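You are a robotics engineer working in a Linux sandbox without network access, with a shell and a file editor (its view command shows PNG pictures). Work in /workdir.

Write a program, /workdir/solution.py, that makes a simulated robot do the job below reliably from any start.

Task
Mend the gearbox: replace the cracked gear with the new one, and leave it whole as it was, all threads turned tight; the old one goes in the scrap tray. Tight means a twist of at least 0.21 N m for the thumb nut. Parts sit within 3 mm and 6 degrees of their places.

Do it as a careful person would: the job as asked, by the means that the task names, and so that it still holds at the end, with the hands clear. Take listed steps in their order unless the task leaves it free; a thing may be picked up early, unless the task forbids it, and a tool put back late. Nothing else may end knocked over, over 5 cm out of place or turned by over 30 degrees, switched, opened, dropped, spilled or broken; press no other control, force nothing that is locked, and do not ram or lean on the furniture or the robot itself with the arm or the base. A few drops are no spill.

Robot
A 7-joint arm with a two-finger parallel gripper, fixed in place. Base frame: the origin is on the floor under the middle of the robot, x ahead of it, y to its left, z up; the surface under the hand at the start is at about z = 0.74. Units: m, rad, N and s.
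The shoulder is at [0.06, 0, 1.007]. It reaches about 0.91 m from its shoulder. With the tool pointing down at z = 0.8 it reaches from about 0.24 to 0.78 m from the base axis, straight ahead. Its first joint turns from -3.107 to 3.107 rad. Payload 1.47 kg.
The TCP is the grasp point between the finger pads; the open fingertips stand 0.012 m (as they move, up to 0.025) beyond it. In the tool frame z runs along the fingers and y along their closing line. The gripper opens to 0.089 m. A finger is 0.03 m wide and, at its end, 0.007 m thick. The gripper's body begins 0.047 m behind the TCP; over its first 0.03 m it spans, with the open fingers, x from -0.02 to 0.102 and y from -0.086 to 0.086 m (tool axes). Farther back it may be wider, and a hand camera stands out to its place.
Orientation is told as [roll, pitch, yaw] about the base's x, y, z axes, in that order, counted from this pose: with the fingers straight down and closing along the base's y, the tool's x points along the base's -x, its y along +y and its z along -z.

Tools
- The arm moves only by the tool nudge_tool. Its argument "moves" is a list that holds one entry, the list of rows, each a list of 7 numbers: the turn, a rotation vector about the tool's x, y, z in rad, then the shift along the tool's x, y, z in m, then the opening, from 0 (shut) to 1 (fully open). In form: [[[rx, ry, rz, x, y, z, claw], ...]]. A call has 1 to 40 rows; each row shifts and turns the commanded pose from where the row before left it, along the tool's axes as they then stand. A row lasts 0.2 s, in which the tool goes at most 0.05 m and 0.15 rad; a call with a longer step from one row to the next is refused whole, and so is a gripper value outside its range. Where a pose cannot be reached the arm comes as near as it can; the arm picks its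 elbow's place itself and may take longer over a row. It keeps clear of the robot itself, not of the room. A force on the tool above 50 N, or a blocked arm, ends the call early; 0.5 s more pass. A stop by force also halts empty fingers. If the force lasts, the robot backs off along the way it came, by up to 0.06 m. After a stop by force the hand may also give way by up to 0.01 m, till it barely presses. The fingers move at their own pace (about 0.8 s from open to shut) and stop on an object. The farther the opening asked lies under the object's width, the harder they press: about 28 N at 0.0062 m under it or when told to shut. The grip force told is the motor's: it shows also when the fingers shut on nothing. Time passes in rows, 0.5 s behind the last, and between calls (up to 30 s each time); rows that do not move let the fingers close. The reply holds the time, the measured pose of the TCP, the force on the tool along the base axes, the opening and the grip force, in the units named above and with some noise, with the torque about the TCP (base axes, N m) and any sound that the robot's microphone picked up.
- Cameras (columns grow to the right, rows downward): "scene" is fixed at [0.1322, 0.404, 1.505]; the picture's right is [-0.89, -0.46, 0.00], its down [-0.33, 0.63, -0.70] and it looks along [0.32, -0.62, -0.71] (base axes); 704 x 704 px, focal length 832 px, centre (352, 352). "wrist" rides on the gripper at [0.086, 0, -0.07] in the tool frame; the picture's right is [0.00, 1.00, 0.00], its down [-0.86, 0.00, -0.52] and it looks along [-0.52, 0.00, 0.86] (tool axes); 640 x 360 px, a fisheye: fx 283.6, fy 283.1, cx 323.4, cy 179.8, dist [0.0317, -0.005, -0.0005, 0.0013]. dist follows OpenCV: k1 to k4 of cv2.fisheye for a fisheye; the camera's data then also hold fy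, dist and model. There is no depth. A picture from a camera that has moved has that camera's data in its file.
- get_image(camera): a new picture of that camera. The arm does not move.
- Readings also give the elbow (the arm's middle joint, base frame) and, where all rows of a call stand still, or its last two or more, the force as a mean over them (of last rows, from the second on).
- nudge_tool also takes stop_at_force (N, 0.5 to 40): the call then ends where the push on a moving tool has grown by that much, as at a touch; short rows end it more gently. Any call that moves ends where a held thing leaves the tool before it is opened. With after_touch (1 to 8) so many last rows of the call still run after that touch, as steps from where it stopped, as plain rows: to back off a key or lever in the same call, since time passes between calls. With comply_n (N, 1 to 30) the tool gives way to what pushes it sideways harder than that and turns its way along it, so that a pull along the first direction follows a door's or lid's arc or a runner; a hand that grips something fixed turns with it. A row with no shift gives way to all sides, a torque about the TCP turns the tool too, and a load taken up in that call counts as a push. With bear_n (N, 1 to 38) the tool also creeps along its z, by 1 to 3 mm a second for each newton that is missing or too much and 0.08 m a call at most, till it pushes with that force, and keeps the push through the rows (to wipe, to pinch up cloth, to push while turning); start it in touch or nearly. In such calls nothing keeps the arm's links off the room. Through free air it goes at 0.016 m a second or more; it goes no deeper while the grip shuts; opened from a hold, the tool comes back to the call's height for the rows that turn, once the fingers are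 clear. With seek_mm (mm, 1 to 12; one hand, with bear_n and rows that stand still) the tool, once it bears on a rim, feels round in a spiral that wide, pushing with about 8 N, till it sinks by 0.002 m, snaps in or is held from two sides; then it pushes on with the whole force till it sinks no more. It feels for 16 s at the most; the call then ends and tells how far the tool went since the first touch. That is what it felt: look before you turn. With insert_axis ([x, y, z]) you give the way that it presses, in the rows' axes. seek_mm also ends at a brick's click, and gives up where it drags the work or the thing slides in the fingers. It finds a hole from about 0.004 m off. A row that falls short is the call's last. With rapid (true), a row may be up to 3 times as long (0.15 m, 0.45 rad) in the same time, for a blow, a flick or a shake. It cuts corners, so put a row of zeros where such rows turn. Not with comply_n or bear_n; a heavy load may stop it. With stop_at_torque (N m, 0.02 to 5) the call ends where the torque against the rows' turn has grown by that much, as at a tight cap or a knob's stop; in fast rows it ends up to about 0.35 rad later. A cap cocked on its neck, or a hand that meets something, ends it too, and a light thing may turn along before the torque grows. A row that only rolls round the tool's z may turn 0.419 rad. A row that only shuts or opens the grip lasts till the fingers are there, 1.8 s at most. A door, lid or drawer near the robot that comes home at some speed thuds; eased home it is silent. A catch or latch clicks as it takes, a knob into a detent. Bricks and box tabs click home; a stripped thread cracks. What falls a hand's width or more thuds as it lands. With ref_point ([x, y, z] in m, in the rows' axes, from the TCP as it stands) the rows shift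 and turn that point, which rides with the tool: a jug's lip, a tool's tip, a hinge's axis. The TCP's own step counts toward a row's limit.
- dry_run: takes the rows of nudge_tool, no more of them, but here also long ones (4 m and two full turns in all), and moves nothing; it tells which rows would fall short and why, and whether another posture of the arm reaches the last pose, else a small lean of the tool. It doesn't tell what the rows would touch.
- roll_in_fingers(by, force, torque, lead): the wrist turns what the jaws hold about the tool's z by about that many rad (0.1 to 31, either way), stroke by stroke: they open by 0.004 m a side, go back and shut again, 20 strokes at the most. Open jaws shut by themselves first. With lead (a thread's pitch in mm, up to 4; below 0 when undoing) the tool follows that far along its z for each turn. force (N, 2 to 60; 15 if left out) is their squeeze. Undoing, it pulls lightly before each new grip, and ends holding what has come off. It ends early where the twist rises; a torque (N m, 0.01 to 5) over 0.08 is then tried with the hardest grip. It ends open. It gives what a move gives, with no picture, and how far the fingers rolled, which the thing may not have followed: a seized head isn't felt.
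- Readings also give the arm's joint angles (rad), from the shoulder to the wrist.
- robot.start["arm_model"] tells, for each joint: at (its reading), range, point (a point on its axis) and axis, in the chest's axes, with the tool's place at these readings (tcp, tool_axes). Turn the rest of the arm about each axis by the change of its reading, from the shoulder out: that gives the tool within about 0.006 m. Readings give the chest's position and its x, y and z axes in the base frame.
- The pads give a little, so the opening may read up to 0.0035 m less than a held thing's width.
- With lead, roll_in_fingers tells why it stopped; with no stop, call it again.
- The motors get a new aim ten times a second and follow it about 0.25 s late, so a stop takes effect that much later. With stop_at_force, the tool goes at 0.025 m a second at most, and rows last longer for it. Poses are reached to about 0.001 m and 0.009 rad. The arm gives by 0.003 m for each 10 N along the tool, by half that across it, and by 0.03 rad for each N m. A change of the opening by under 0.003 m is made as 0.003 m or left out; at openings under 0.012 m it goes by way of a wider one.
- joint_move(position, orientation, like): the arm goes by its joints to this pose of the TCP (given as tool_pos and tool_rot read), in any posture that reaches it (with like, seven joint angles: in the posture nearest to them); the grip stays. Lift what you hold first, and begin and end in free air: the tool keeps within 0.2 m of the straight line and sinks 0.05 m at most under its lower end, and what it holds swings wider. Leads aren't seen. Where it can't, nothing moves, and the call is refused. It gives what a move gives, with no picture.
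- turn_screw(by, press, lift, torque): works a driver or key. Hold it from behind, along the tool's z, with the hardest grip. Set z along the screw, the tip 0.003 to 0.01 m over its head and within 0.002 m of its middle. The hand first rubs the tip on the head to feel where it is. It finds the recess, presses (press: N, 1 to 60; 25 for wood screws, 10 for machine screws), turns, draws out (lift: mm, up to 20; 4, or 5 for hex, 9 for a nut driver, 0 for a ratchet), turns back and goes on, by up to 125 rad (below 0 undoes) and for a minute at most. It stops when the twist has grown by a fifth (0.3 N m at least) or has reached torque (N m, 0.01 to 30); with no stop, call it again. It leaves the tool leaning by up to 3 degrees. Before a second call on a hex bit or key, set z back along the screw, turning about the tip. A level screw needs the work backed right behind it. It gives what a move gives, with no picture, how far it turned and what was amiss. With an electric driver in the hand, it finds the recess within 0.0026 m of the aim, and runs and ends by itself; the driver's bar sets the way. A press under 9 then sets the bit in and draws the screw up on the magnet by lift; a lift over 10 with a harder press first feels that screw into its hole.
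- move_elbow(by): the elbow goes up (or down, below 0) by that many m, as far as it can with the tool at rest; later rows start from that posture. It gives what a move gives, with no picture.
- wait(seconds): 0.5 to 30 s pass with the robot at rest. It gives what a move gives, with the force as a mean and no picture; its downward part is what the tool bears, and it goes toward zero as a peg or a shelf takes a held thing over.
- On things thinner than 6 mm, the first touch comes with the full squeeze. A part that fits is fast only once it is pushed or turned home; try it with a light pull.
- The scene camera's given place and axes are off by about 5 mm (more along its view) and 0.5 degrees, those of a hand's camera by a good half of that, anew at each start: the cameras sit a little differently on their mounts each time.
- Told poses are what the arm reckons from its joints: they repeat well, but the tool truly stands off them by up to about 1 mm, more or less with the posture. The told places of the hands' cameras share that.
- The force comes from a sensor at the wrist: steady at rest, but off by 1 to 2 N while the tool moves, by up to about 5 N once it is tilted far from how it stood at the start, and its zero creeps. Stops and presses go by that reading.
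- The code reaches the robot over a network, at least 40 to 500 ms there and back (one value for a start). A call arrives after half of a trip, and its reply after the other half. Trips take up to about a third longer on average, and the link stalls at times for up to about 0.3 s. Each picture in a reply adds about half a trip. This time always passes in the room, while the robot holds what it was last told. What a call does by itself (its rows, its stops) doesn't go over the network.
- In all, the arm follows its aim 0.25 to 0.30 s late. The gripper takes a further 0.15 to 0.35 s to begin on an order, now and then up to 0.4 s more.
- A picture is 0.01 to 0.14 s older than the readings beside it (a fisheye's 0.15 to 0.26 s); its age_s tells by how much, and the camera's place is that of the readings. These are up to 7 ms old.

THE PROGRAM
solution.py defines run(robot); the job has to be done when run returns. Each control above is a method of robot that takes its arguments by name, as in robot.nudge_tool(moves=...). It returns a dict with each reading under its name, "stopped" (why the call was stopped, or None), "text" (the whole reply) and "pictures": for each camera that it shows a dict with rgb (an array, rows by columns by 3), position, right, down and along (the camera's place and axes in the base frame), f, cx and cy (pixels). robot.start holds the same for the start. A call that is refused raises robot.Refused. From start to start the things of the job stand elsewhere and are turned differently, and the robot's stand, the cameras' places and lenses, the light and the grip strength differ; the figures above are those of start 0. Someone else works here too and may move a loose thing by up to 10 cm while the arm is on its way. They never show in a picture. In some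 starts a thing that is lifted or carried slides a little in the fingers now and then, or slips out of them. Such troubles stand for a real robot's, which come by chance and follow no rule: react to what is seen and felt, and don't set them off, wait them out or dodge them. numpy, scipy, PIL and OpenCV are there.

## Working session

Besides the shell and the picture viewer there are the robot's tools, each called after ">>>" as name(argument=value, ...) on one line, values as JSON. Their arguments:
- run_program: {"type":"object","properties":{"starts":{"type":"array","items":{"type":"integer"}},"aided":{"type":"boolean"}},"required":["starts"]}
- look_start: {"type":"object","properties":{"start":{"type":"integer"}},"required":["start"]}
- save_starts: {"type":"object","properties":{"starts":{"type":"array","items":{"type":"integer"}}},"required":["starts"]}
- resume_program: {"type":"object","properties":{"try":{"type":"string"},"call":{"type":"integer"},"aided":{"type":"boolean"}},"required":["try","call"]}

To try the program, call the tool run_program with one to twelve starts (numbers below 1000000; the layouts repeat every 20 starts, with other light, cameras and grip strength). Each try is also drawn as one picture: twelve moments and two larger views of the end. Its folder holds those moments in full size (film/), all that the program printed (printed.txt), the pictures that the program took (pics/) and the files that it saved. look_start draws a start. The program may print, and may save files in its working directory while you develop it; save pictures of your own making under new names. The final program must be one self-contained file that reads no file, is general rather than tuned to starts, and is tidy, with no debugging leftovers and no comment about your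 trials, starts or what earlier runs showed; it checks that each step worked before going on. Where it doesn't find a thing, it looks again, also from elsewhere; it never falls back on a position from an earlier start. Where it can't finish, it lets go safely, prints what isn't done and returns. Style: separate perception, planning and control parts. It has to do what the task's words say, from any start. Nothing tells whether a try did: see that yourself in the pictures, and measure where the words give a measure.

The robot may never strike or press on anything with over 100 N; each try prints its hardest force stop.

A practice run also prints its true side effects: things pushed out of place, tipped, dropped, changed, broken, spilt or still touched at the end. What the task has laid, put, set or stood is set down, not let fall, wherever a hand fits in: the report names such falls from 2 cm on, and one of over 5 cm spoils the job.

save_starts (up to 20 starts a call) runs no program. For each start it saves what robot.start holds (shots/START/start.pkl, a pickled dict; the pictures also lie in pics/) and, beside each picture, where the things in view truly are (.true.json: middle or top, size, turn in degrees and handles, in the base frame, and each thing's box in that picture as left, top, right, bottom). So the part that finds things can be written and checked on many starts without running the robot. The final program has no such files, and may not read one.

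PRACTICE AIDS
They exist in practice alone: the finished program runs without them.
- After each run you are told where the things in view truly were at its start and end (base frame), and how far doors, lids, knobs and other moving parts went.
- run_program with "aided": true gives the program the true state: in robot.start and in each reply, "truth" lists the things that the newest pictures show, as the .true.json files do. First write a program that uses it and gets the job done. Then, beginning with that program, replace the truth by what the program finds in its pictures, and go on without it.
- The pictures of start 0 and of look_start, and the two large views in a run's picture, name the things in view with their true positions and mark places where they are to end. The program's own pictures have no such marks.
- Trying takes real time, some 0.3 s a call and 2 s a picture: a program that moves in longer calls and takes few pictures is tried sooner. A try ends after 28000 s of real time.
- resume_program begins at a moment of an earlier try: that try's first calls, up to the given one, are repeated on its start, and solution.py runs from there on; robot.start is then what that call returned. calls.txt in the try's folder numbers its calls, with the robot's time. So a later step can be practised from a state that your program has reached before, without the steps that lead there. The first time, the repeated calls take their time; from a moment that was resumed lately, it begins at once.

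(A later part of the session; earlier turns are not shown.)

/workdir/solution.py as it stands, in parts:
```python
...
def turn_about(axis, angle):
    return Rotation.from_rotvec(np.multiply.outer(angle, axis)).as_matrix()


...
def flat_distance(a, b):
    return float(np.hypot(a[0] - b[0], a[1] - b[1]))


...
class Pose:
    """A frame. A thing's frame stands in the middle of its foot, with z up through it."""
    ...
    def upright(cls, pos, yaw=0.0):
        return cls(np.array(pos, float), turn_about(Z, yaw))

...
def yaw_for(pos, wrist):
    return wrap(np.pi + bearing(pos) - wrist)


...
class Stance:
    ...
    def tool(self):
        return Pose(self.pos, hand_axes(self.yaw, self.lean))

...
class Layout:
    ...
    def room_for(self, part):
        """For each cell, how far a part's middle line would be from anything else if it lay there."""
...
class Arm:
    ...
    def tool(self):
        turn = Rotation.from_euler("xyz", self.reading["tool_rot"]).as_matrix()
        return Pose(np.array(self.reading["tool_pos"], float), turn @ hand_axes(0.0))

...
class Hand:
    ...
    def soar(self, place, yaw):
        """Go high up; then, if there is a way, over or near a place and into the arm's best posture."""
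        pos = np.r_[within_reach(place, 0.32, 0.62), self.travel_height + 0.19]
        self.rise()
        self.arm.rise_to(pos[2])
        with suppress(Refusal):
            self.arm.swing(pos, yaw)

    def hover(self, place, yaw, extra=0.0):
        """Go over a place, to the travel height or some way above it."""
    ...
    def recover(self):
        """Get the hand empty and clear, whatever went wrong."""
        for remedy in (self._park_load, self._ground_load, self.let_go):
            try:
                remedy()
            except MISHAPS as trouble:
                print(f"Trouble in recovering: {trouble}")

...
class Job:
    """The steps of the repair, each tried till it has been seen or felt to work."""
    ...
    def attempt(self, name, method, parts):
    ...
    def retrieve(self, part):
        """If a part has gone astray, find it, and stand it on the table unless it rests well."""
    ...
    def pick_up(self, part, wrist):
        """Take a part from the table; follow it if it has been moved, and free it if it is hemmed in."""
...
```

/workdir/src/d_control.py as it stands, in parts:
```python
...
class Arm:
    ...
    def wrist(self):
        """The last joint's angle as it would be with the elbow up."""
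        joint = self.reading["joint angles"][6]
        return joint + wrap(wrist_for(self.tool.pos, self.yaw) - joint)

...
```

>>> run_program(starts=[100,101,102,103,104,105,106,107,108,109])

```text
start 100: the program ran to its end; ended at 962 s after 423 calls; force stops 0; side effects: none; picture: runs/034_start100/film.png
truly, at the start (base frame, m): new gear middle [0.445, -0.3, 0.762], turned -83.0 degrees; blue gear middle [0.478, -0.16, 0.784], turned -90.0 degrees; green gear middle [0.478, -0.202, 0.789], turned -90.0 degrees; acrylic cover middle [0.478, -0.16, 0.806], turned -90.0 degrees; thumb nut middle [0.478, -0.068, 0.818], turned -90.0 degrees; thumb nut middle [0.478, -0.252, 0.818], turned -90.0 degrees; cracked gear middle [0.478, -0.118, 0.779], turned -90.0 degrees; scrap tray top [0.528, 0.1, 0.744], turned -90.0 degrees; scrap tray middle [0.528, 0.1, 0.755], turned -90.0 degrees; gearbox leaflet middle [0.726, -0.135, 0.873], turned -88.0 degrees
truly, at the end (base frame, m): new gear middle [0.478, -0.118, 0.779], turned -57.0 degrees; blue gear middle [0.478, -0.16, 0.784], turned -106.0 degrees; green gear middle [0.478, -0.202, 0.789], turned -64.0 degrees; acrylic cover middle [0.477, -0.16, 0.806], turned -90.0 degrees; thumb nut middle [0.478, -0.068, 0.818], turned -66.0 degrees; thumb nut middle [0.478, -0.252, 0.818], turned -52.0 degrees; cracked gear middle [0.526, 0.102, 0.766], turned -75.0 degrees; scrap tray top [0.528, 0.1, 0.744], turned -90.0 degrees; scrap tray middle [0.528, 0.1, 0.755], turned -90.0 degrees; gearbox leaflet middle [0.726, -0.135, 0.873], turned -88.0 degrees
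Trouble at 'fit the cover': it slipped out of the fingers
The gearbox is mended.

start 101: the program ran to its end; ended at 745 s after 404 calls; force stops 0; side effects: none; picture: runs/034_start101/film.png
truly, at the start (base frame, m): new gear middle [0.537, 0.359, 0.762], turned -106.0 degrees; blue gear middle [0.451, 0.296, 0.784], turned -45.0 degrees; green gear middle [0.481, 0.266, 0.789], turned -45.0 degrees; acrylic cover middle [0.451, 0.296, 0.806], turned -45.0 degrees; thumb nut middle [0.386, 0.361, 0.818], turned -45.0 degrees; thumb nut middle [0.516, 0.231, 0.818], turned -45.0 degrees; cracked gear middle [0.422, 0.325, 0.779], turned -45.0 degrees; scrap tray top [0.343, 0.436, 0.744], turned -147.0 degrees; scrap tray middle [0.343, 0.436, 0.755], turned -147.0 degrees
truly, at the end (base frame, m): new gear middle [0.421, 0.325, 0.779], turned -109.0 degrees; blue gear middle [0.451, 0.295, 0.784], turned -60.0 degrees; green gear middle [0.481, 0.266, 0.789], turned -35.0 degrees; acrylic cover middle [0.452, 0.296, 0.806], turned -45.0 degrees; thumb nut middle [0.386, 0.361, 0.818], turned -4.0 degrees; thumb nut middle [0.516, 0.231, 0.818], turned 18.0 degrees; cracked gear middle [0.341, 0.436, 0.766], turned -30.0 degrees; scrap tray top [0.343, 0.436, 0.744], turned -147.0 degrees; scrap tray middle [0.343, 0.436, 0.755], turned -147.0 degrees; gearbox leaflet middle [0.746, 0.398, 0.873], turned -48.0 degrees
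The gearbox is mended.

start 102: the program ran to its end; ended at 890 s after 474 calls; force stops 0; side effects: none; picture: runs/034_start102/film.png
truly, at the start (base frame, m): new gear middle [0.604, -0.066, 0.762], turned -50.0 degrees; blue gear middle [0.478, -0.16, 0.784], turned -90.0 degrees; green gear middle [0.478, -0.202, 0.789], turned -90.0 degrees; acrylic cover middle [0.478, -0.16, 0.806], turned -90.0 degrees; thumb nut middle [0.478, -0.068, 0.818], turned -90.0 degrees; thumb nut middle [0.478, -0.252, 0.818], turned -90.0 degrees; cracked gear middle [0.478, -0.118, 0.779], turned -90.0 degrees; scrap tray top [0.528, 0.1, 0.744], turned -90.0 degrees; scrap tray middle [0.528, 0.1, 0.755], turned -90.0 degrees; gearbox leaflet middle [0.799, -0.063, 0.873], turned -97.0 degrees
truly, at the end (base frame, m): new gear middle [0.478, -0.118, 0.779], turned -65.0 degrees; blue gear middle [0.478, -0.16, 0.784], turned -87.0 degrees; green gear middle [0.478, -0.202, 0.789], turned -155.0 degrees; acrylic cover middle [0.478, -0.16, 0.806], turned -90.0 degrees; thumb nut middle [0.478, -0.068, 0.818], turned -64.0 degrees; thumb nut middle [0.478, -0.252, 0.818], turned -62.0 degrees; cracked gear middle [0.529, 0.098, 0.766], turned -60.0 degrees; scrap tray top [0.528, 0.1, 0.744], turned -90.0 degrees; scrap tray middle [0.528, 0.1, 0.755], turned -90.0 degrees; gearbox leaflet middle [0.799, -0.063, 0.873], turned -97.0 degrees
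Trouble at 'take off the blue gear': it slipped out of the fingers
Trouble at 'fit the green gear': the green gear has slid in the fingers
The gearbox is mended.

start 103: the program ran to its end; ended at 964 s after 459 calls; force stops 0; side effects: none; picture: runs/034_start103/film.png
truly, at the start (base frame, m): new gear middle [0.621, 0.149, 0.762], turned -47.0 degrees; blue gear middle [0.451, 0.296, 0.784], turned -45.0 degrees; green gear middle [0.481, 0.266, 0.789], turned -45.0 degrees; acrylic cover middle [0.451, 0.296, 0.806], turned -45.0 degrees; thumb nut middle [0.386, 0.361, 0.818], turned -45.0 degrees; thumb nut middle [0.516, 0.231, 0.818], turned -45.0 degrees; cracked gear middle [0.422, 0.325, 0.779], turned -45.0 degrees; scrap tray top [0.303, 0.515, 0.744], turned -45.0 degrees
truly, at the end (base frame, m): new gear middle [0.421, 0.325, 0.779], turned -57.0 degrees; blue gear middle [0.451, 0.296, 0.784], turned -52.0 degrees; green gear middle [0.481, 0.266, 0.789], turned -45.0 degrees; acrylic cover middle [0.451, 0.295, 0.806], turned -45.0 degrees; thumb nut middle [0.386, 0.361, 0.818], turned -31.0 degrees; thumb nut middle [0.516, 0.231, 0.818], turned -26.0 degrees; cracked gear middle [0.301, 0.515, 0.766], turned -15.0 degrees; scrap tray top [0.303, 0.515, 0.744], turned -45.0 degrees; scrap tray middle [0.303, 0.515, 0.755], turned -45.0 degrees; gearbox leaflet middle [0.622, 0.587, 0.873], turned -40.0 degrees
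Trouble at 'take off the cover': it slipped out of the fingers
Trouble at 'take off the blue gear': it slipped out of the fingers
Trouble at 'fit the new gear': it slipped out of the fingers
The gearbox is mended.

start 104: the program ran to its end; ended at 918 s after 511 calls; force stops 0; side effects: none; picture: runs/034_start104/film.png
truly, at the start (base frame, m): new gear middle [0.314, 0.303, 0.762], turned -79.0 degrees; blue gear middle [0.451, 0.366, 0.784], turned -45.0 degrees; green gear middle [0.481, 0.337, 0.789], turned -45.0 degrees; acrylic cover middle [0.451, 0.366, 0.806], turned -45.0 degrees; thumb nut middle [0.386, 0.431, 0.818], turned -45.0 degrees; thumb nut middle [0.516, 0.301, 0.818], turned -45.0 degrees; cracked gear middle [0.422, 0.396, 0.779], turned -45.0 degrees; scrap tray top [0.303, 0.586, 0.744], turned -45.0 degrees; scrap tray middle [0.303, 0.586, 0.755], turned -45.0 degrees
truly, at the end (base frame, m): new gear middle [0.421, 0.396, 0.779], turned -89.0 degrees; blue gear middle [0.451, 0.367, 0.784], turned 95.0 degrees; green gear middle [0.481, 0.337, 0.789], turned 30.0 degrees; acrylic cover middle [0.451, 0.366, 0.806], turned -45.0 degrees; thumb nut middle [0.386, 0.431, 0.818], turned 143.0 degrees; thumb nut middle [0.516, 0.301, 0.818], turned 151.0 degrees; cracked gear middle [0.304, 0.585, 0.766], turned -30.0 degrees; scrap tray top [0.303, 0.586, 0.744], turned -45.0 degrees; scrap tray middle [0.303, 0.586, 0.755], turned -45.0 degrees; gearbox leaflet middle [0.719, 0.464, 0.873], turned -52.0 degrees
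Trouble at 'take off the nut at the green gear': it slipped out of the fingers
Trouble at 'take off the nut at the new gear': it slipped out of the fingers
The gearbox is mended.

start 105: the program ran to its end; ended at 811 s after 412 calls; force stops 0; side effects: none; picture: runs/034_start105/film.png
truly, at the start (base frame, m): new gear middle [0.517, 0.076, 0.762], turned -108.0 degrees; blue gear middle [0.522, 0.225, 0.784], turned -45.0 degrees; green gear middle [0.551, 0.195, 0.789], turned -45.0 degrees; acrylic cover middle [0.522, 0.225, 0.806], turned -45.0 degrees; thumb nut middle [0.457, 0.29, 0.818], turned -45.0 degrees; thumb nut middle [0.587, 0.16, 0.818], turned -45.0 degrees; cracked gear middle [0.492, 0.254, 0.779], turned -45.0 degrees; scrap tray top [0.412, 0.359, 0.744], turned 32.0 degrees; scrap tray middle [0.412, 0.359, 0.755], turned 32.0 degrees
truly, at the end (base frame, m): new gear middle [0.492, 0.254, 0.779], turned -98.0 degrees; blue gear middle [0.522, 0.225, 0.784], turned -48.0 degrees; green gear middle [0.551, 0.196, 0.789], turned -45.0 degrees; acrylic cover middle [0.521, 0.225, 0.806], turned -45.0 degrees; thumb nut middle [0.457, 0.29, 0.818], turned -31.0 degrees; thumb nut middle [0.587, 0.16, 0.818], turned 46.0 degrees; cracked gear middle [0.414, 0.358, 0.766], turned -30.0 degrees; scrap tray top [0.412, 0.359, 0.744], turned 32.0 degrees; scrap tray middle [0.412, 0.359, 0.755], turned 32.0 degrees; gearbox leaflet middle [0.769, 0.375, 0.873], turned -27.0 degrees
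The gearbox is mended.

start 106: the program ran to its end; ended at 871 s after 475 calls; force stops 0; side effects: none; picture: runs/034_start106/film.png
truly, at the start (base frame, m): new gear middle [0.533, -0.319, 0.762], turned 27.0 degrees; blue gear middle [0.478, -0.16, 0.784], turned -90.0 degrees; green gear middle [0.478, -0.202, 0.789], turned -90.0 degrees; acrylic cover middle [0.478, -0.16, 0.806], turned -90.0 degrees; thumb nut middle [0.478, -0.068, 0.818], turned -90.0 degrees; thumb nut middle [0.478, -0.252, 0.818], turned -90.0 degrees; cracked gear middle [0.478, -0.118, 0.779], turned -90.0 degrees; scrap tray top [0.528, 0.1, 0.744], turned -90.0 degrees; scrap tray middle [0.528, 0.1, 0.755], turned -90.0 degrees
truly, at the end (base frame, m): new gear middle [0.478, -0.118, 0.779], turned 39.0 degrees; blue gear middle [0.478, -0.16, 0.784], turned -87.0 degrees; green gear middle [0.478, -0.202, 0.789], turned 6.0 degrees; acrylic cover middle [0.478, -0.161, 0.806], turned -90.0 degrees; thumb nut middle [0.478, -0.068, 0.818], turned -65.0 degrees; thumb nut middle [0.478, -0.252, 0.818], turned -111.0 degrees; cracked gear middle [0.529, 0.098, 0.766], turned -60.0 degrees; scrap tray top [0.528, 0.1, 0.744], turned -90.0 degrees; scrap tray middle [0.528, 0.1, 0.755], turned -90.0 degrees; gearbox leaflet middle [0.743, -0.122, 0.873], turned -81.0 degrees
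Trouble at 'screw on the nut at the green gear': it slipped out of the fingers
The gearbox is mended.

start 107: the program ran to its end; ended at 925 s after 400 calls; force stops 0; side effects: none; picture: runs/034_start107/film.png
truly, at the start (base frame, m): new gear middle [0.514, -0.431, 0.762], turned -42.0 degrees; blue gear middle [0.478, -0.21, 0.784], turned -90.0 degrees; green gear middle [0.478, -0.252, 0.789], turned -90.0 degrees; acrylic cover middle [0.478, -0.21, 0.806], turned -90.0 degrees; thumb nut middle [0.478, -0.118, 0.818], turned -90.0 degrees; thumb nut middle [0.478, -0.302, 0.818], turned -90.0 degrees; cracked gear middle [0.478, -0.168, 0.779], turned -90.0 degrees; scrap tray top [0.528, 0.05, 0.744], turned -90.0 degrees; gearbox leaflet middle [0.753, -0.142, 0.873], turned -88.0 degrees; scrap tray middle [0.528, 0.05, 0.755], turned -90.0 degrees
truly, at the end (base frame, m): new gear middle [0.478, -0.169, 0.779], turned -25.0 degrees; blue gear middle [0.478, -0.21, 0.784], turned -76.0 degrees; green gear middle [0.478, -0.252, 0.789], turned -180.0 degrees; acrylic cover middle [0.478, -0.211, 0.806], turned -90.0 degrees; thumb nut middle [0.478, -0.118, 0.818], turned -83.0 degrees; thumb nut middle [0.478, -0.302, 0.818], turned -52.0 degrees; cracked gear middle [0.529, 0.048, 0.766], turned -60.0 degrees; scrap tray top [0.528, 0.05, 0.744], turned -90.0 degrees; scrap tray middle [0.528, 0.05, 0.755], turned -90.0 degrees; gearbox leaflet middle [0.753, -0.142, 0.873], turned -88.0 degrees
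The gearbox is mended.

start 108: the program ran to its end; ended at 827 s after 393 calls; force stops 0; side effects: none; picture: runs/034_start108/film.png
truly, at the start (base frame, m): new gear middle [0.69, 0.236, 0.762], turned 59.0 degrees; blue gear middle [0.416, 0.331, 0.784], turned -45.0 degrees; green gear middle [0.445, 0.301, 0.789], turned -45.0 degrees; acrylic cover middle [0.416, 0.331, 0.806], turned -45.0 degrees; thumb nut middle [0.351, 0.396, 0.818], turned -45.0 degrees; thumb nut middle [0.481, 0.266, 0.818], turned -45.0 degrees; cracked gear middle [0.386, 0.361, 0.779], turned -45.0 degrees; scrap tray top [0.267, 0.55, 0.744], turned -45.0 degrees
truly, at the end (base frame, m): new gear middle [0.386, 0.361, 0.779], turned 89.0 degrees; blue gear middle [0.416, 0.331, 0.784], turned -31.0 degrees; green gear middle [0.445, 0.302, 0.789], turned -50.0 degrees; acrylic cover middle [0.416, 0.331, 0.806], turned -45.0 degrees; thumb nut middle [0.351, 0.396, 0.818], turned -25.0 degrees; thumb nut middle [0.481, 0.266, 0.818], turned 49.0 degrees; cracked gear middle [0.269, 0.554, 0.766], turned -30.0 degrees; scrap tray top [0.267, 0.55, 0.744], turned -45.0 degrees; scrap tray middle [0.267, 0.55, 0.755], turned -45.0 degrees; gearbox leaflet middle [0.586, 0.611, 0.873], turned -52.0 degrees
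The gearbox is mended.

start 109: the program ran to its end; ended at 1616 s after 956 calls; force stops 0; side effects: gb nut1 on the floor; picture: runs/034_start109/film.png
truly, at the start (base frame, m): new gear middle [0.475, 0.292, 0.762], turned 120.0 degrees; blue gear middle [0.557, 0.331, 0.784], turned -45.0 degrees; green gear middle [0.587, 0.302, 0.789], turned -45.0 degrees; acrylic cover middle [0.557, 0.331, 0.806], turned -45.0 degrees; thumb nut middle [0.492, 0.396, 0.818], turned -45.0 degrees; thumb nut middle [0.622, 0.266, 0.818], turned -45.0 degrees; cracked gear middle [0.528, 0.361, 0.779], turned -45.0 degrees; scrap tray top [0.409, 0.55, 0.744], turned -45.0 degrees; scrap tray middle [0.409, 0.55, 0.755], turned -45.0 degrees
truly, at the end (base frame, m): new gear middle [0.528, 0.361, 0.779], turned 125.0 degrees; blue gear middle [0.557, 0.331, 0.784], turned -31.0 degrees; green gear middle [0.587, 0.302, 0.789], turned -49.0 degrees; acrylic cover middle [0.558, 0.33, 0.806], turned -45.0 degrees; thumb nut middle [0.387, 0.42, 0.749], turned -5.0 degrees; cracked gear middle [0.407, 0.549, 0.766], turned -30.0 degrees; scrap tray top [0.409, 0.55, 0.744], turned -45.0 degrees
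Trouble at 'take off the nut at the green gear': it slipped out of the fingers
Trouble at 'take off the nut at the green gear': the nut at the green gear is nowhere to be seen
Trouble at 'take off the nut at the green gear': the nut at the green gear is nowhere to be seen
Trouble at 'take off the nut at the green gear': the nut at the green gear is nowhere to be seen
Trouble at 'take off the nut at the green gear': the nut at the green gear is nowhere to be seen
Trouble at 'take off the nut at the green gear': the nut at the green gear is nowhere to be seen
Trouble at 'take off the nut at the green gear': the nut at the green gear is nowhere to be seen
Trouble at 'take off the nut at the green gear': the nut at the green gear is nowhere to be seen
Trouble at 'take off the nut at the green gear': the nut at the green gear is nowhere to be seen
Trouble at 'screw on the nut at the green gear': the nut at the green gear is nowhere to be seen
Trouble at 'screw on the nut at the green gear': the nut at the green gear is nowhere to be seen
Trouble at 'screw on the nut at the green gear': the nut at the green gear is nowhere to be seen
Trouble at 'screw on the nut at the green gear': the nut at the green gear is nowhere to be seen
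Trouble at 'screw on the nut at the green gear': the nut at the green gear is nowhere to be seen
Trouble at 'screw on the nut at the green gear': the nut at the green gear is nowhere to be seen
Trouble at 'screw on the nut at the green gear': the nut at the green gear is nowhere to be seen
Trouble at 'screw on the nut at the green gear': the nut at the green gear is nowhere to be seen
Not done: screw on the nut at the green gear; screw on the nut at the new gear; see that the cracked gear is still in the tray
```

```bash
cd /workdir; sed -n 70,100p runs/034_start109/calls.txt | tr '\n' ';'; ls runs/034_start109/pics | grep png | head -20 | tr '\n' ' '; ls runs/034_start109/film
```

```text
70 133.1 s nudge_tool;71 134.8 s nudge_tool;72 135.8 s nudge_tool;73 137.2 s nudge_tool;74 141.2 s nudge_tool;75 142.2 s nudge_tool;76 143.3 s nudge_tool;77 144.9 s nudge_tool;78 148.5 s nudge_tool;79 150.1 s nudge_tool;80 151.9 s nudge_tool;81 153.2 s nudge_tool;82 155.8 s nudge_tool;83 157.7 s nudge_tool;84 159.4 s nudge_tool;85 160.8 s nudge_tool;86 163.2 s nudge_tool;87 164.4 s nudge_tool;88 166.2 s nudge_tool;89 166.5 s get_image;90 168.3 s nudge_tool;91 170.3 s nudge_tool;92 170.6 s get_image;93 172.4 s nudge_tool;94 174.6 s nudge_tool;95 174.9 s get_image;96 177.3 s nudge_tool;97 178.9 s joint_move;98 179.2 s get_image;99 182.5 s joint_move;100 182.8 s get_image;000_scene.png 000_wrist.png 001_scene.png 003_wrist.png 006_wrist.png 008_wrist.png 011_wrist.png 014_wrist.png 018_wrist.png 020_wrist.png 024_wrist.png 028_wrist.png 1001_wrist.png 1003_wrist.png 1005_wrist.png 1007_wrist.png 1009_wrist.png 1011_wrist.png 1013_wrist.png 1015_wrist.png 00_0s.png
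01_46s.png
02_94s.png
03_150s.png
04_237s.png
05_375s.png
06_570s.png
07_702s.png
08_869s.png
09_1073s.png
10_1324s.png
11_1616s.png
```

View /workdir/runs/034_start109/film.png

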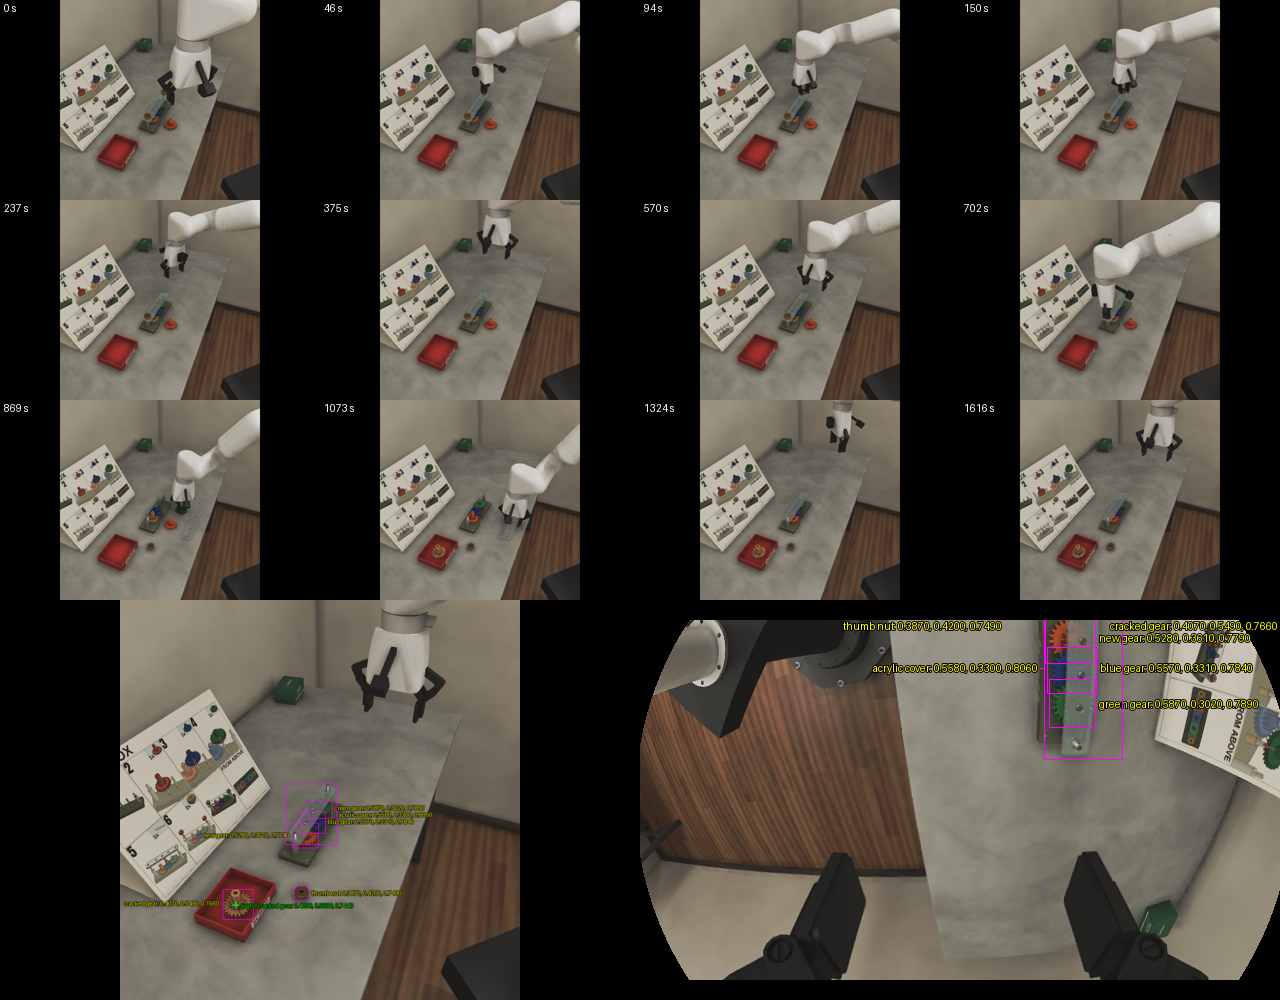

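```bash
cd /workdir; cp solution.py bak/solution_clean_v2f.py; cat > dev/exp_where.py <<'E'


def run(robot):
    r = robot.start
    print(r['text'][:700])
    for k in range(5):
        p = robot.get_image(camera='scene')
        tr = p['truth']; tr = tr['things'] if isinstance(tr, dict) else tr
        print(p.get('clock'), [(t['centre'], t['tilt']) for t in tr if t['name'] == 'thumb nut' and 'centre' in t])
E
cat src/[a-e]_*.py dev/exp_where.py > solution.py
```

```text
(no output)
```

>>> resume_program(try="034_start109", call=82, aided=true)

```text
start 109: the program ran to its end; ended at 158 s after 5 calls; force stops 0; side effects: gb nut1 is still touched; picture: runs/035_start109/film.png
truly, at the start (base frame, m): new gear middle [0.475, 0.292, 0.762], turned 120.0 degrees; blue gear middle [0.557, 0.331, 0.784], turned -45.0 degrees; green gear middle [0.587, 0.302, 0.789], turned -45.0 degrees; acrylic cover middle [0.557, 0.331, 0.806], turned -45.0 degrees; thumb nut middle [0.492, 0.396, 0.818], turned -45.0 degrees; thumb nut middle [0.622, 0.266, 0.818], turned -45.0 degrees; cracked gear middle [0.528, 0.361, 0.779], turned -45.0 degrees; scrap tray top [0.409, 0.55, 0.744], turned -45.0 degrees; scrap tray middle [0.409, 0.55, 0.755], turned -45.0 degrees
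truly, at the end (base frame, m): new gear middle [0.475, 0.292, 0.762], turned 120.0 degrees; blue gear middle [0.557, 0.331, 0.784], turned -45.0 degrees; green gear middle [0.587, 0.302, 0.789], turned -45.0 degrees; acrylic cover middle [0.557, 0.331, 0.806], turned -45.0 degrees; thumb nut middle [0.492, 0.396, 0.818], turned -45.0 degrees; thumb nut middle [0.622, 0.265, 0.846], turned 166.0 degrees; cracked gear middle [0.528, 0.361, 0.779], turned -45.0 degrees; scrap tray top [0.409, 0.55, 0.744], turned -45.0 degrees; gearbox leaflet middle [0.682, 0.6, 0.873], turned -47.0 degrees; scrap tray middle [0.409, 0.55, 0.755], turned -45.0 degrees
clock: 155.8
tool_pos: [0.6216, 0.2652, 0.8649]
tool_rot: [0.002, -0.002, 2.896]
ft_force: [-0.1, 0.1, -0.8]
ft_torque: [-0.03, 0.0, -0.01]
grip_width: 0.0284
gripper_force: 28.0
joint angles: [0.375, 0.611, 0.087, 1.489, -0.058, 1.047, 0.723]
elbow: [0.255, 0.0819, 1.2169]
joints allow a turn about the tool's z of: [2.618, -4.189]
chest position: [-0.0001, 0.0, 1.0069]
chest axes: [[1.0, 0.0, 0.0], [0.0, 1.0, 0.0], [0.0, 0.0, 1.0]]
None [([0.492, 0.396, 0.818], 0), ([0.622, 0.265, 0.846], 0)]
None [([0.492, 0.396, 0.818], 0), ([0.622, 0.265, 0.846], 0)]
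None [([0.492, 0.396, 0.818], 0), ([0.622, 0.265, 0.846], 0)]
None [([0.492, 0.396, 0.818], 0), ([0.622, 0.265, 0.846], 0)]
None [([0.492, 0.396, 0.818], 0), ([0.622, 0.265, 0.846], 0)]
```

>>> resume_program(try="034_start109", call=83, aided=true)

```text
start 109: the program ran to its end; ended at 160 s after 5 calls; force stops 0; side effects: none; picture: runs/036_start109/film.png
truly, at the start (base frame, m): new gear middle [0.475, 0.292, 0.762], turned 120.0 degrees; blue gear middle [0.557, 0.331, 0.784], turned -45.0 degrees; green gear middle [0.587, 0.302, 0.789], turned -45.0 degrees; acrylic cover middle [0.557, 0.331, 0.806], turned -45.0 degrees; thumb nut middle [0.492, 0.396, 0.818], turned -45.0 degrees; thumb nut middle [0.622, 0.266, 0.818], turned -45.0 degrees; cracked gear middle [0.528, 0.361, 0.779], turned -45.0 degrees; scrap tray top [0.409, 0.55, 0.744], turned -45.0 degrees; scrap tray middle [0.409, 0.55, 0.755], turned -45.0 degrees
truly, at the end (base frame, m): new gear middle [0.475, 0.292, 0.762], turned 120.0 degrees; blue gear middle [0.557, 0.331, 0.784], turned -45.0 degrees; green gear middle [0.587, 0.302, 0.789], turned -45.0 degrees; acrylic cover middle [0.557, 0.331, 0.806], turned -45.0 degrees; thumb nut middle [0.492, 0.396, 0.818], turned -45.0 degrees; thumb nut middle [0.629, 0.199, 0.749], turned 144.0 degrees; cracked gear middle [0.528, 0.361, 0.779], turned -45.0 degrees; scrap tray top [0.409, 0.55, 0.744], turned -45.0 degrees; gearbox leaflet middle [0.682, 0.6, 0.873], turned -47.0 degrees
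clock: 157.7
tool_pos: [0.6276, 0.1656, 0.8662]
tool_rot: [-0.007, 0.0, 2.382]
ft_force: [0.3, 0.5, -0.1]
ft_torque: [-0.09, 0.04, -0.01]
grip_width: 0.0
gripper_force: 22.8
joint angles: [0.309, 0.499, -0.031, 1.663, 0.021, 0.974, 1.028]
elbow: [0.238, 0.0549, 1.2389]
joints allow a turn about the tool's z of: [2.443, -4.538]
chest position: [-0.0001, 0.0, 1.0069]
chest axes: [[1.0, 0.0, 0.0], [0.0, 1.0, 0.0], [0.0, 0.0, 1.0]]
heard: thud
stopped in row 6: the held thing left the tool; the commanded pose is now the measured one
None [([0.492, 0.396, 0.818], 0), ([0.629, 0.199, 0.749], 0)]
None [([0.492, 0.396, 0.818], 0), ([0.629, 0.199, 0.749], 0)]
None [([0.492, 0.396, 0.818], 0), ([0.629, 0.199, 0.749], 0)]
None [([0.492, 0.396, 0.818], 0), ([0.629, 0.199, 0.749], 0)]
None [([0.492, 0.396, 0.818], 0), ([0.629, 0.199, 0.749], 0)]
```

```bash
cd /workdir; python - <<'E'
import glob,cv2,numpy as np,json,os
f=sorted(glob.glob('/workdir/runs/034_start109/pics/*wrist.png'),key=lambda x:int(os.path.basename(x).split('_')[0]))[10:14]
ims=[cv2.imread(x) for x in f]; print(f)
cv2.imwrite('/tmp/p.png',np.vstack([np.hstack(ims[:2]),np.hstack(ims[2:])]))
for x in f: print(json.load(open(x[:-3]+'json')).get('position'))
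E
```

```text
['/workdir/runs/034_start109/pics/113_wrist.png', '/workdir/runs/034_start109/pics/117_wrist.png', '/workdir/runs/034_start109/pics/120_wrist.png', '/workdir/runs/034_start109/pics/124_wrist.png']
[0.6063, 0.0124, 0.9616]
[0.7557, 0.2175, 0.9611]
[0.5159, 0.3013, 0.9609]
[0.523, 0.2833, 1.1213]
```

View /tmp/p.png

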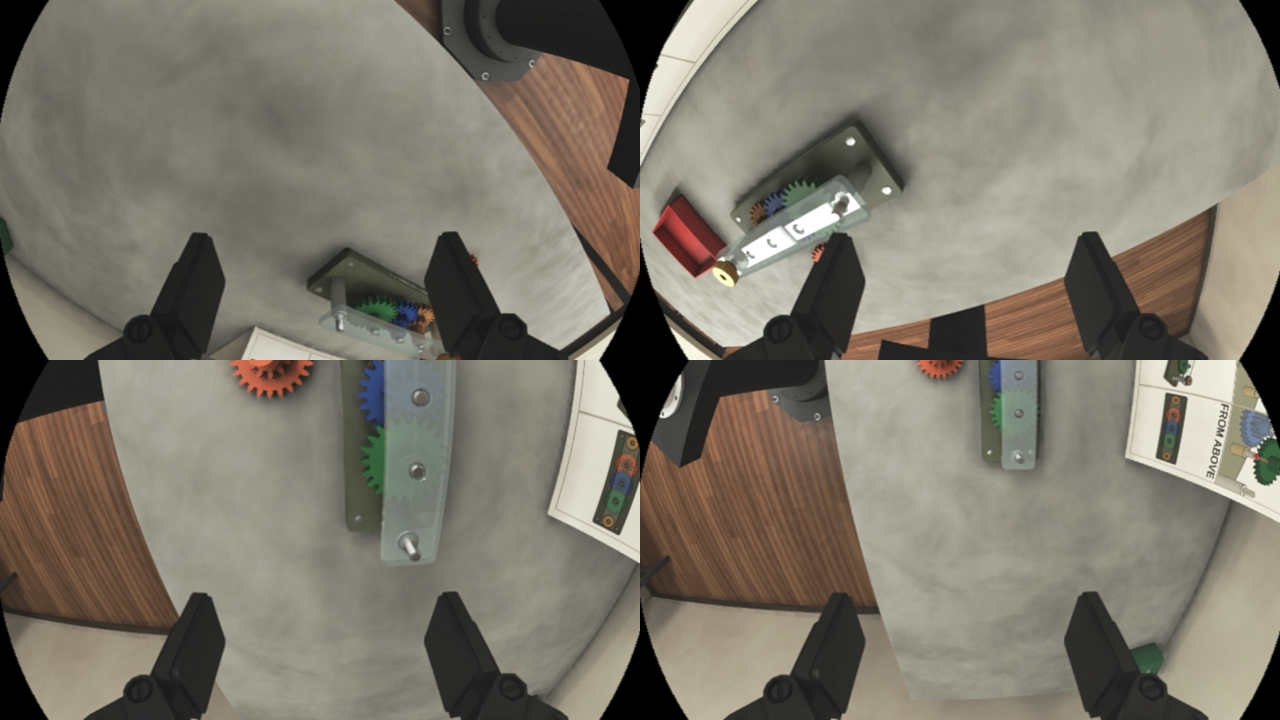

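>>> resume_program(try="034_start109", call=88, aided=true)

```text
start 109: the program ran to its end; ended at 169 s after 5 calls; force stops 0; side effects: none; picture: runs/037_start109/film.png
truly, at the start (base frame, m): new gear middle [0.475, 0.292, 0.762], turned 120.0 degrees; blue gear middle [0.557, 0.331, 0.784], turned -45.0 degrees; green gear middle [0.587, 0.302, 0.789], turned -45.0 degrees; acrylic cover middle [0.557, 0.331, 0.806], turned -45.0 degrees; thumb nut middle [0.492, 0.396, 0.818], turned -45.0 degrees; thumb nut middle [0.622, 0.266, 0.818], turned -45.0 degrees; cracked gear middle [0.528, 0.361, 0.779], turned -45.0 degrees; scrap tray top [0.409, 0.55, 0.744], turned -45.0 degrees; scrap tray middle [0.409, 0.55, 0.755], turned -45.0 degrees
truly, at the end (base frame, m): new gear middle [0.475, 0.292, 0.762], turned 120.0 degrees; blue gear middle [0.557, 0.331, 0.784], turned -45.0 degrees; green gear middle [0.587, 0.302, 0.789], turned -45.0 degrees; acrylic cover middle [0.557, 0.331, 0.806], turned -45.0 degrees; thumb nut middle [0.492, 0.396, 0.818], turned -45.0 degrees; thumb nut middle [0.648, 0.118, 0.748], turned 10.0 degrees; cracked gear middle [0.528, 0.361, 0.779], turned -45.0 degrees; scrap tray top [0.409, 0.55, 0.744], turned -45.0 degrees
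clock: 166.2
tool_pos: [0.6169, 0.0971, 0.8915]
tool_rot: [0.0, -0.007, 1.445]
ft_force: [0.2, 0.0, 0.0]
ft_torque: [-0.01, 0.04, -0.01]
grip_width: 0.0887
gripper_force: 0.0
joint angles: [0.358, 0.394, -0.215, 1.758, 0.105, 1.0, 1.798]
elbow: [0.214, 0.0449, 1.2579]
joints allow a turn about the tool's z of: [1.396, -5.411]
chest position: [-0.0001, 0.0, 1.0069]
chest axes: [[1.0, 0.0, 0.0], [0.0, 1.0, 0.0], [0.0, 0.0, 1.0]]
None [([0.492, 0.396, 0.818], 0), ([0.648, 0.118, 0.748], 180)]
None [([0.492, 0.396, 0.818], 0), ([0.648, 0.118, 0.748], 180)]
None [([0.492, 0.396, 0.818], 0), ([0.648, 0.118, 0.748], 180)]
None [([0.492, 0.396, 0.818], 0), ([0.648, 0.118, 0.748], 180)]
None [([0.492, 0.396, 0.818], 0), ([0.648, 0.118, 0.748], 180)]
```

```bash
cd /workdir; cat > dev/exp_drop.py <<'E'


def run(robot):
    job = Job(robot); kit, arm, hand = job.kit, job.arm, job.hand
    job.attempt('survey', job.scout.survey, ())
    out = {}
    for nut in kit.nuts:
        job.attempt('off', job.lay_aside, (nut,))
        while sum(map(len, out.values())) < 21:
            name, step, turn = [('fast', 0.03, 0.1), ('mid', 0.012, 0.03), ('slow', 0.005, 0.0)][sum(map(len, out.values())) % 3]
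            try:
                job.retrieve(nut)
                job.pick_up(nut, arm.wrist)
            except Trouble as t:
                nut.astray = True; hand.recover()
                if 'slip' in str(t): continue
                print('lost', t); break
            lay = kit.layout
            room = np.minimum(lay.room_for(nut), lay.inland); g = lay.map.grid
            room = np.where(np.linalg.norm(g[..., :2], axis=-1) < 0.62, room, 0)
            p = g[np.unravel_index(np.argmax(room), room.shape)]
            way = lay.box.axes[:, 0]
            try:
                hand.hover(p - 3.5 * step * way, yaw_for(p, 0.0))
            except Trouble:
                nut.astray = True; hand.recover(); continue
            rows, axes = [], arm.tool.axes
            for k in range(6):
                rows.append([0, 0, turn, *(axes.T @ way * step), 0.0 if k < 2 else 0.6]); axes = axes @ turn_about(Z, turn)
            arm.held_width = None; arm.claw = 0.6
            arm.reading = robot.nudge_tool(moves=[[list(map(float, r)) for r in rows]])
            arm.reading = robot.wait(seconds=4)
            nut.pose = Pose.upright(p); hand.part = None; nut.astray = True
            hand.soar(p, yaw_for(p, 0.0))
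            ts = []
            for cam in ('scene', 'wrist'):
                tr = robot.get_image(camera=cam)['truth']; tr = tr['things'] if isinstance(tr, dict) else tr
                ts += [t for t in tr if t['name'] == 'thumb nut' and 'centre' in t and t['centre'][2] < 0.8]
            t = min(ts, key=lambda t: flat_distance(t['centre'], p)) if ts else None
            out.setdefault(name, []).append((int(1e3 * flat_distance(t['centre'], p)), t['tilt']) if t else None)
        else:
            break
    for k, v in out.items(): print(k, v)
E
cat src/[a-e]_*.py dev/exp_drop.py > solution.py
```

```text
(no output)
```

>>> run_program(starts=[9,12,15], aided=true)

```text
start 9: the program ran to its end; ended at 1045 s after 522 calls; force stops 0; side effects: gb nut0 on the floor; gb nut1 on the floor; picture: runs/038_start9/film.png
truly, at the start (base frame, m): new gear middle [0.475, 0.292, 0.762], turned 120.0 degrees; blue gear middle [0.557, 0.331, 0.784], turned -45.0 degrees; green gear middle [0.587, 0.302, 0.789], turned -45.0 degrees; acrylic cover middle [0.557, 0.331, 0.806], turned -45.0 degrees; thumb nut middle [0.492, 0.396, 0.818], turned -45.0 degrees; thumb nut middle [0.622, 0.266, 0.818], turned -45.0 degrees; cracked gear middle [0.528, 0.361, 0.779], turned -45.0 degrees; scrap tray top [0.409, 0.55, 0.744], turned -45.0 degrees
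truly, at the end (base frame, m): new gear middle [0.475, 0.292, 0.762], turned 120.0 degrees; blue gear middle [0.557, 0.331, 0.784], turned -45.0 degrees; green gear middle [0.587, 0.302, 0.789], turned -45.0 degrees; acrylic cover middle [0.557, 0.331, 0.806], turned -45.0 degrees; cracked gear middle [0.528, 0.361, 0.779], turned -45.0 degrees
lost the nut at the green gear is nowhere to be seen
lost the nut at the new gear is nowhere to be seen
fast [(82, 46), (1545, 0)]
mid [(35, 90), (73, 0)]
slow [(45, 180), (683, 90)]

start 12: the program ran to its end; ended at 1463 s after 690 calls; force stops 0; side effects: gb nut0 on the floor; gb nut1 on the floor; picture: runs/038_start12/film.png
truly, at the start (base frame, m): new gear middle [0.46, -0.262, 0.762], turned 134.0 degrees; blue gear middle [0.478, -0.11, 0.784], turned -90.0 degrees; green gear middle [0.478, -0.152, 0.789], turned -90.0 degrees; acrylic cover middle [0.478, -0.11, 0.806], turned -90.0 degrees; thumb nut middle [0.478, -0.018, 0.818], turned -90.0 degrees; thumb nut middle [0.478, -0.202, 0.818], turned -90.0 degrees; cracked gear middle [0.478, -0.068, 0.779], turned -90.0 degrees; scrap tray top [0.528, 0.15, 0.744], turned -90.0 degrees; scrap tray middle [0.528, 0.15, 0.755], turned -90.0 degrees
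truly, at the end (base frame, m): new gear middle [0.474, -0.256, 0.762], turned 138.0 degrees; blue gear middle [0.478, -0.11, 0.784], turned -90.0 degrees; green gear middle [0.478, -0.152, 0.789], turned -90.0 degrees; acrylic cover middle [0.478, -0.11, 0.806], turned -90.0 degrees; cracked gear middle [0.478, -0.068, 0.779], turned -90.0 degrees
lost the nut at the green gear is nowhere to be seen
lost the nut at the new gear is nowhere to be seen
fast [(95, 0), (119, 0), (1292, 90), (666, 90)]
mid [(211, 180), (190, 90), (126, 120)]
slow [(163, 180), (5, 0), (136, 0)]

start 15: the program ran to its end; ended at 1092 s after 615 calls; force stops 0; side effects: gb nut0 on the floor; gb nut1 on the floor; picture: runs/038_start15/film.png
truly, at the start (base frame, m): new gear middle [0.454, -0.233, 0.762], turned -74.0 degrees; blue gear middle [0.478, -0.01, 0.784], turned -90.0 degrees; green gear middle [0.478, -0.052, 0.789], turned -90.0 degrees; acrylic cover middle [0.478, -0.01, 0.806], turned -90.0 degrees; thumb nut middle [0.478, 0.082, 0.818], turned -90.0 degrees; thumb nut middle [0.478, -0.102, 0.818], turned -90.0 degrees; cracked gear middle [0.478, 0.032, 0.779], turned -90.0 degrees; scrap tray top [0.528, 0.25, 0.744], turned -90.0 degrees; scrap tray middle [0.528, 0.25, 0.755], turned -90.0 degrees; gearbox leaflet middle [0.787, -0.122, 0.873], turned -89.0 degrees
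truly, at the end (base frame, m): new gear middle [0.459, -0.231, 0.762], turned -80.0 degrees; blue gear middle [0.478, -0.01, 0.784], turned -90.0 degrees; green gear middle [0.478, -0.052, 0.789], turned -90.0 degrees; acrylic cover middle [0.478, -0.01, 0.806], turned -90.0 degrees; thumb nut middle [-0.067, -1.027, 0.009], turned -33.0 degrees; scrap tray top [0.528, 0.25, 0.744], turned -90.0 degrees
lost the nut at the green gear is nowhere to be seen
lost the nut at the new gear is nowhere to be seen
fast [(145, 90), (8, 0), (239, 90)]
mid [(142, 90), (658, 90), (806, 0)]
slow [(174, 90), (10, 0)]
```

```bash
cd /workdir && dev/build.sh clean && md5sum solution.py bak/solution_clean_v2f.py && wc -l solution.py && cat dev/build.sh
```

```text
2011 solution.py
0ff9a0b6dea9327f0a20623ade31e206  solution.py
0ff9a0b6dea9327f0a20623ade31e206  bak/solution_clean_v2f.py
2011 solution.py
#!/bin/bash
cd /workdir
if [ "$1" = clean ]; then cat src/[a-e]_*.py > solution.py; else cat src/[a-e]_*.py dev/trace.py "$@" > solution.py; fi
python -c "import ast;ast.parse(open('solution.py').read())" && wc -l solution.py
```

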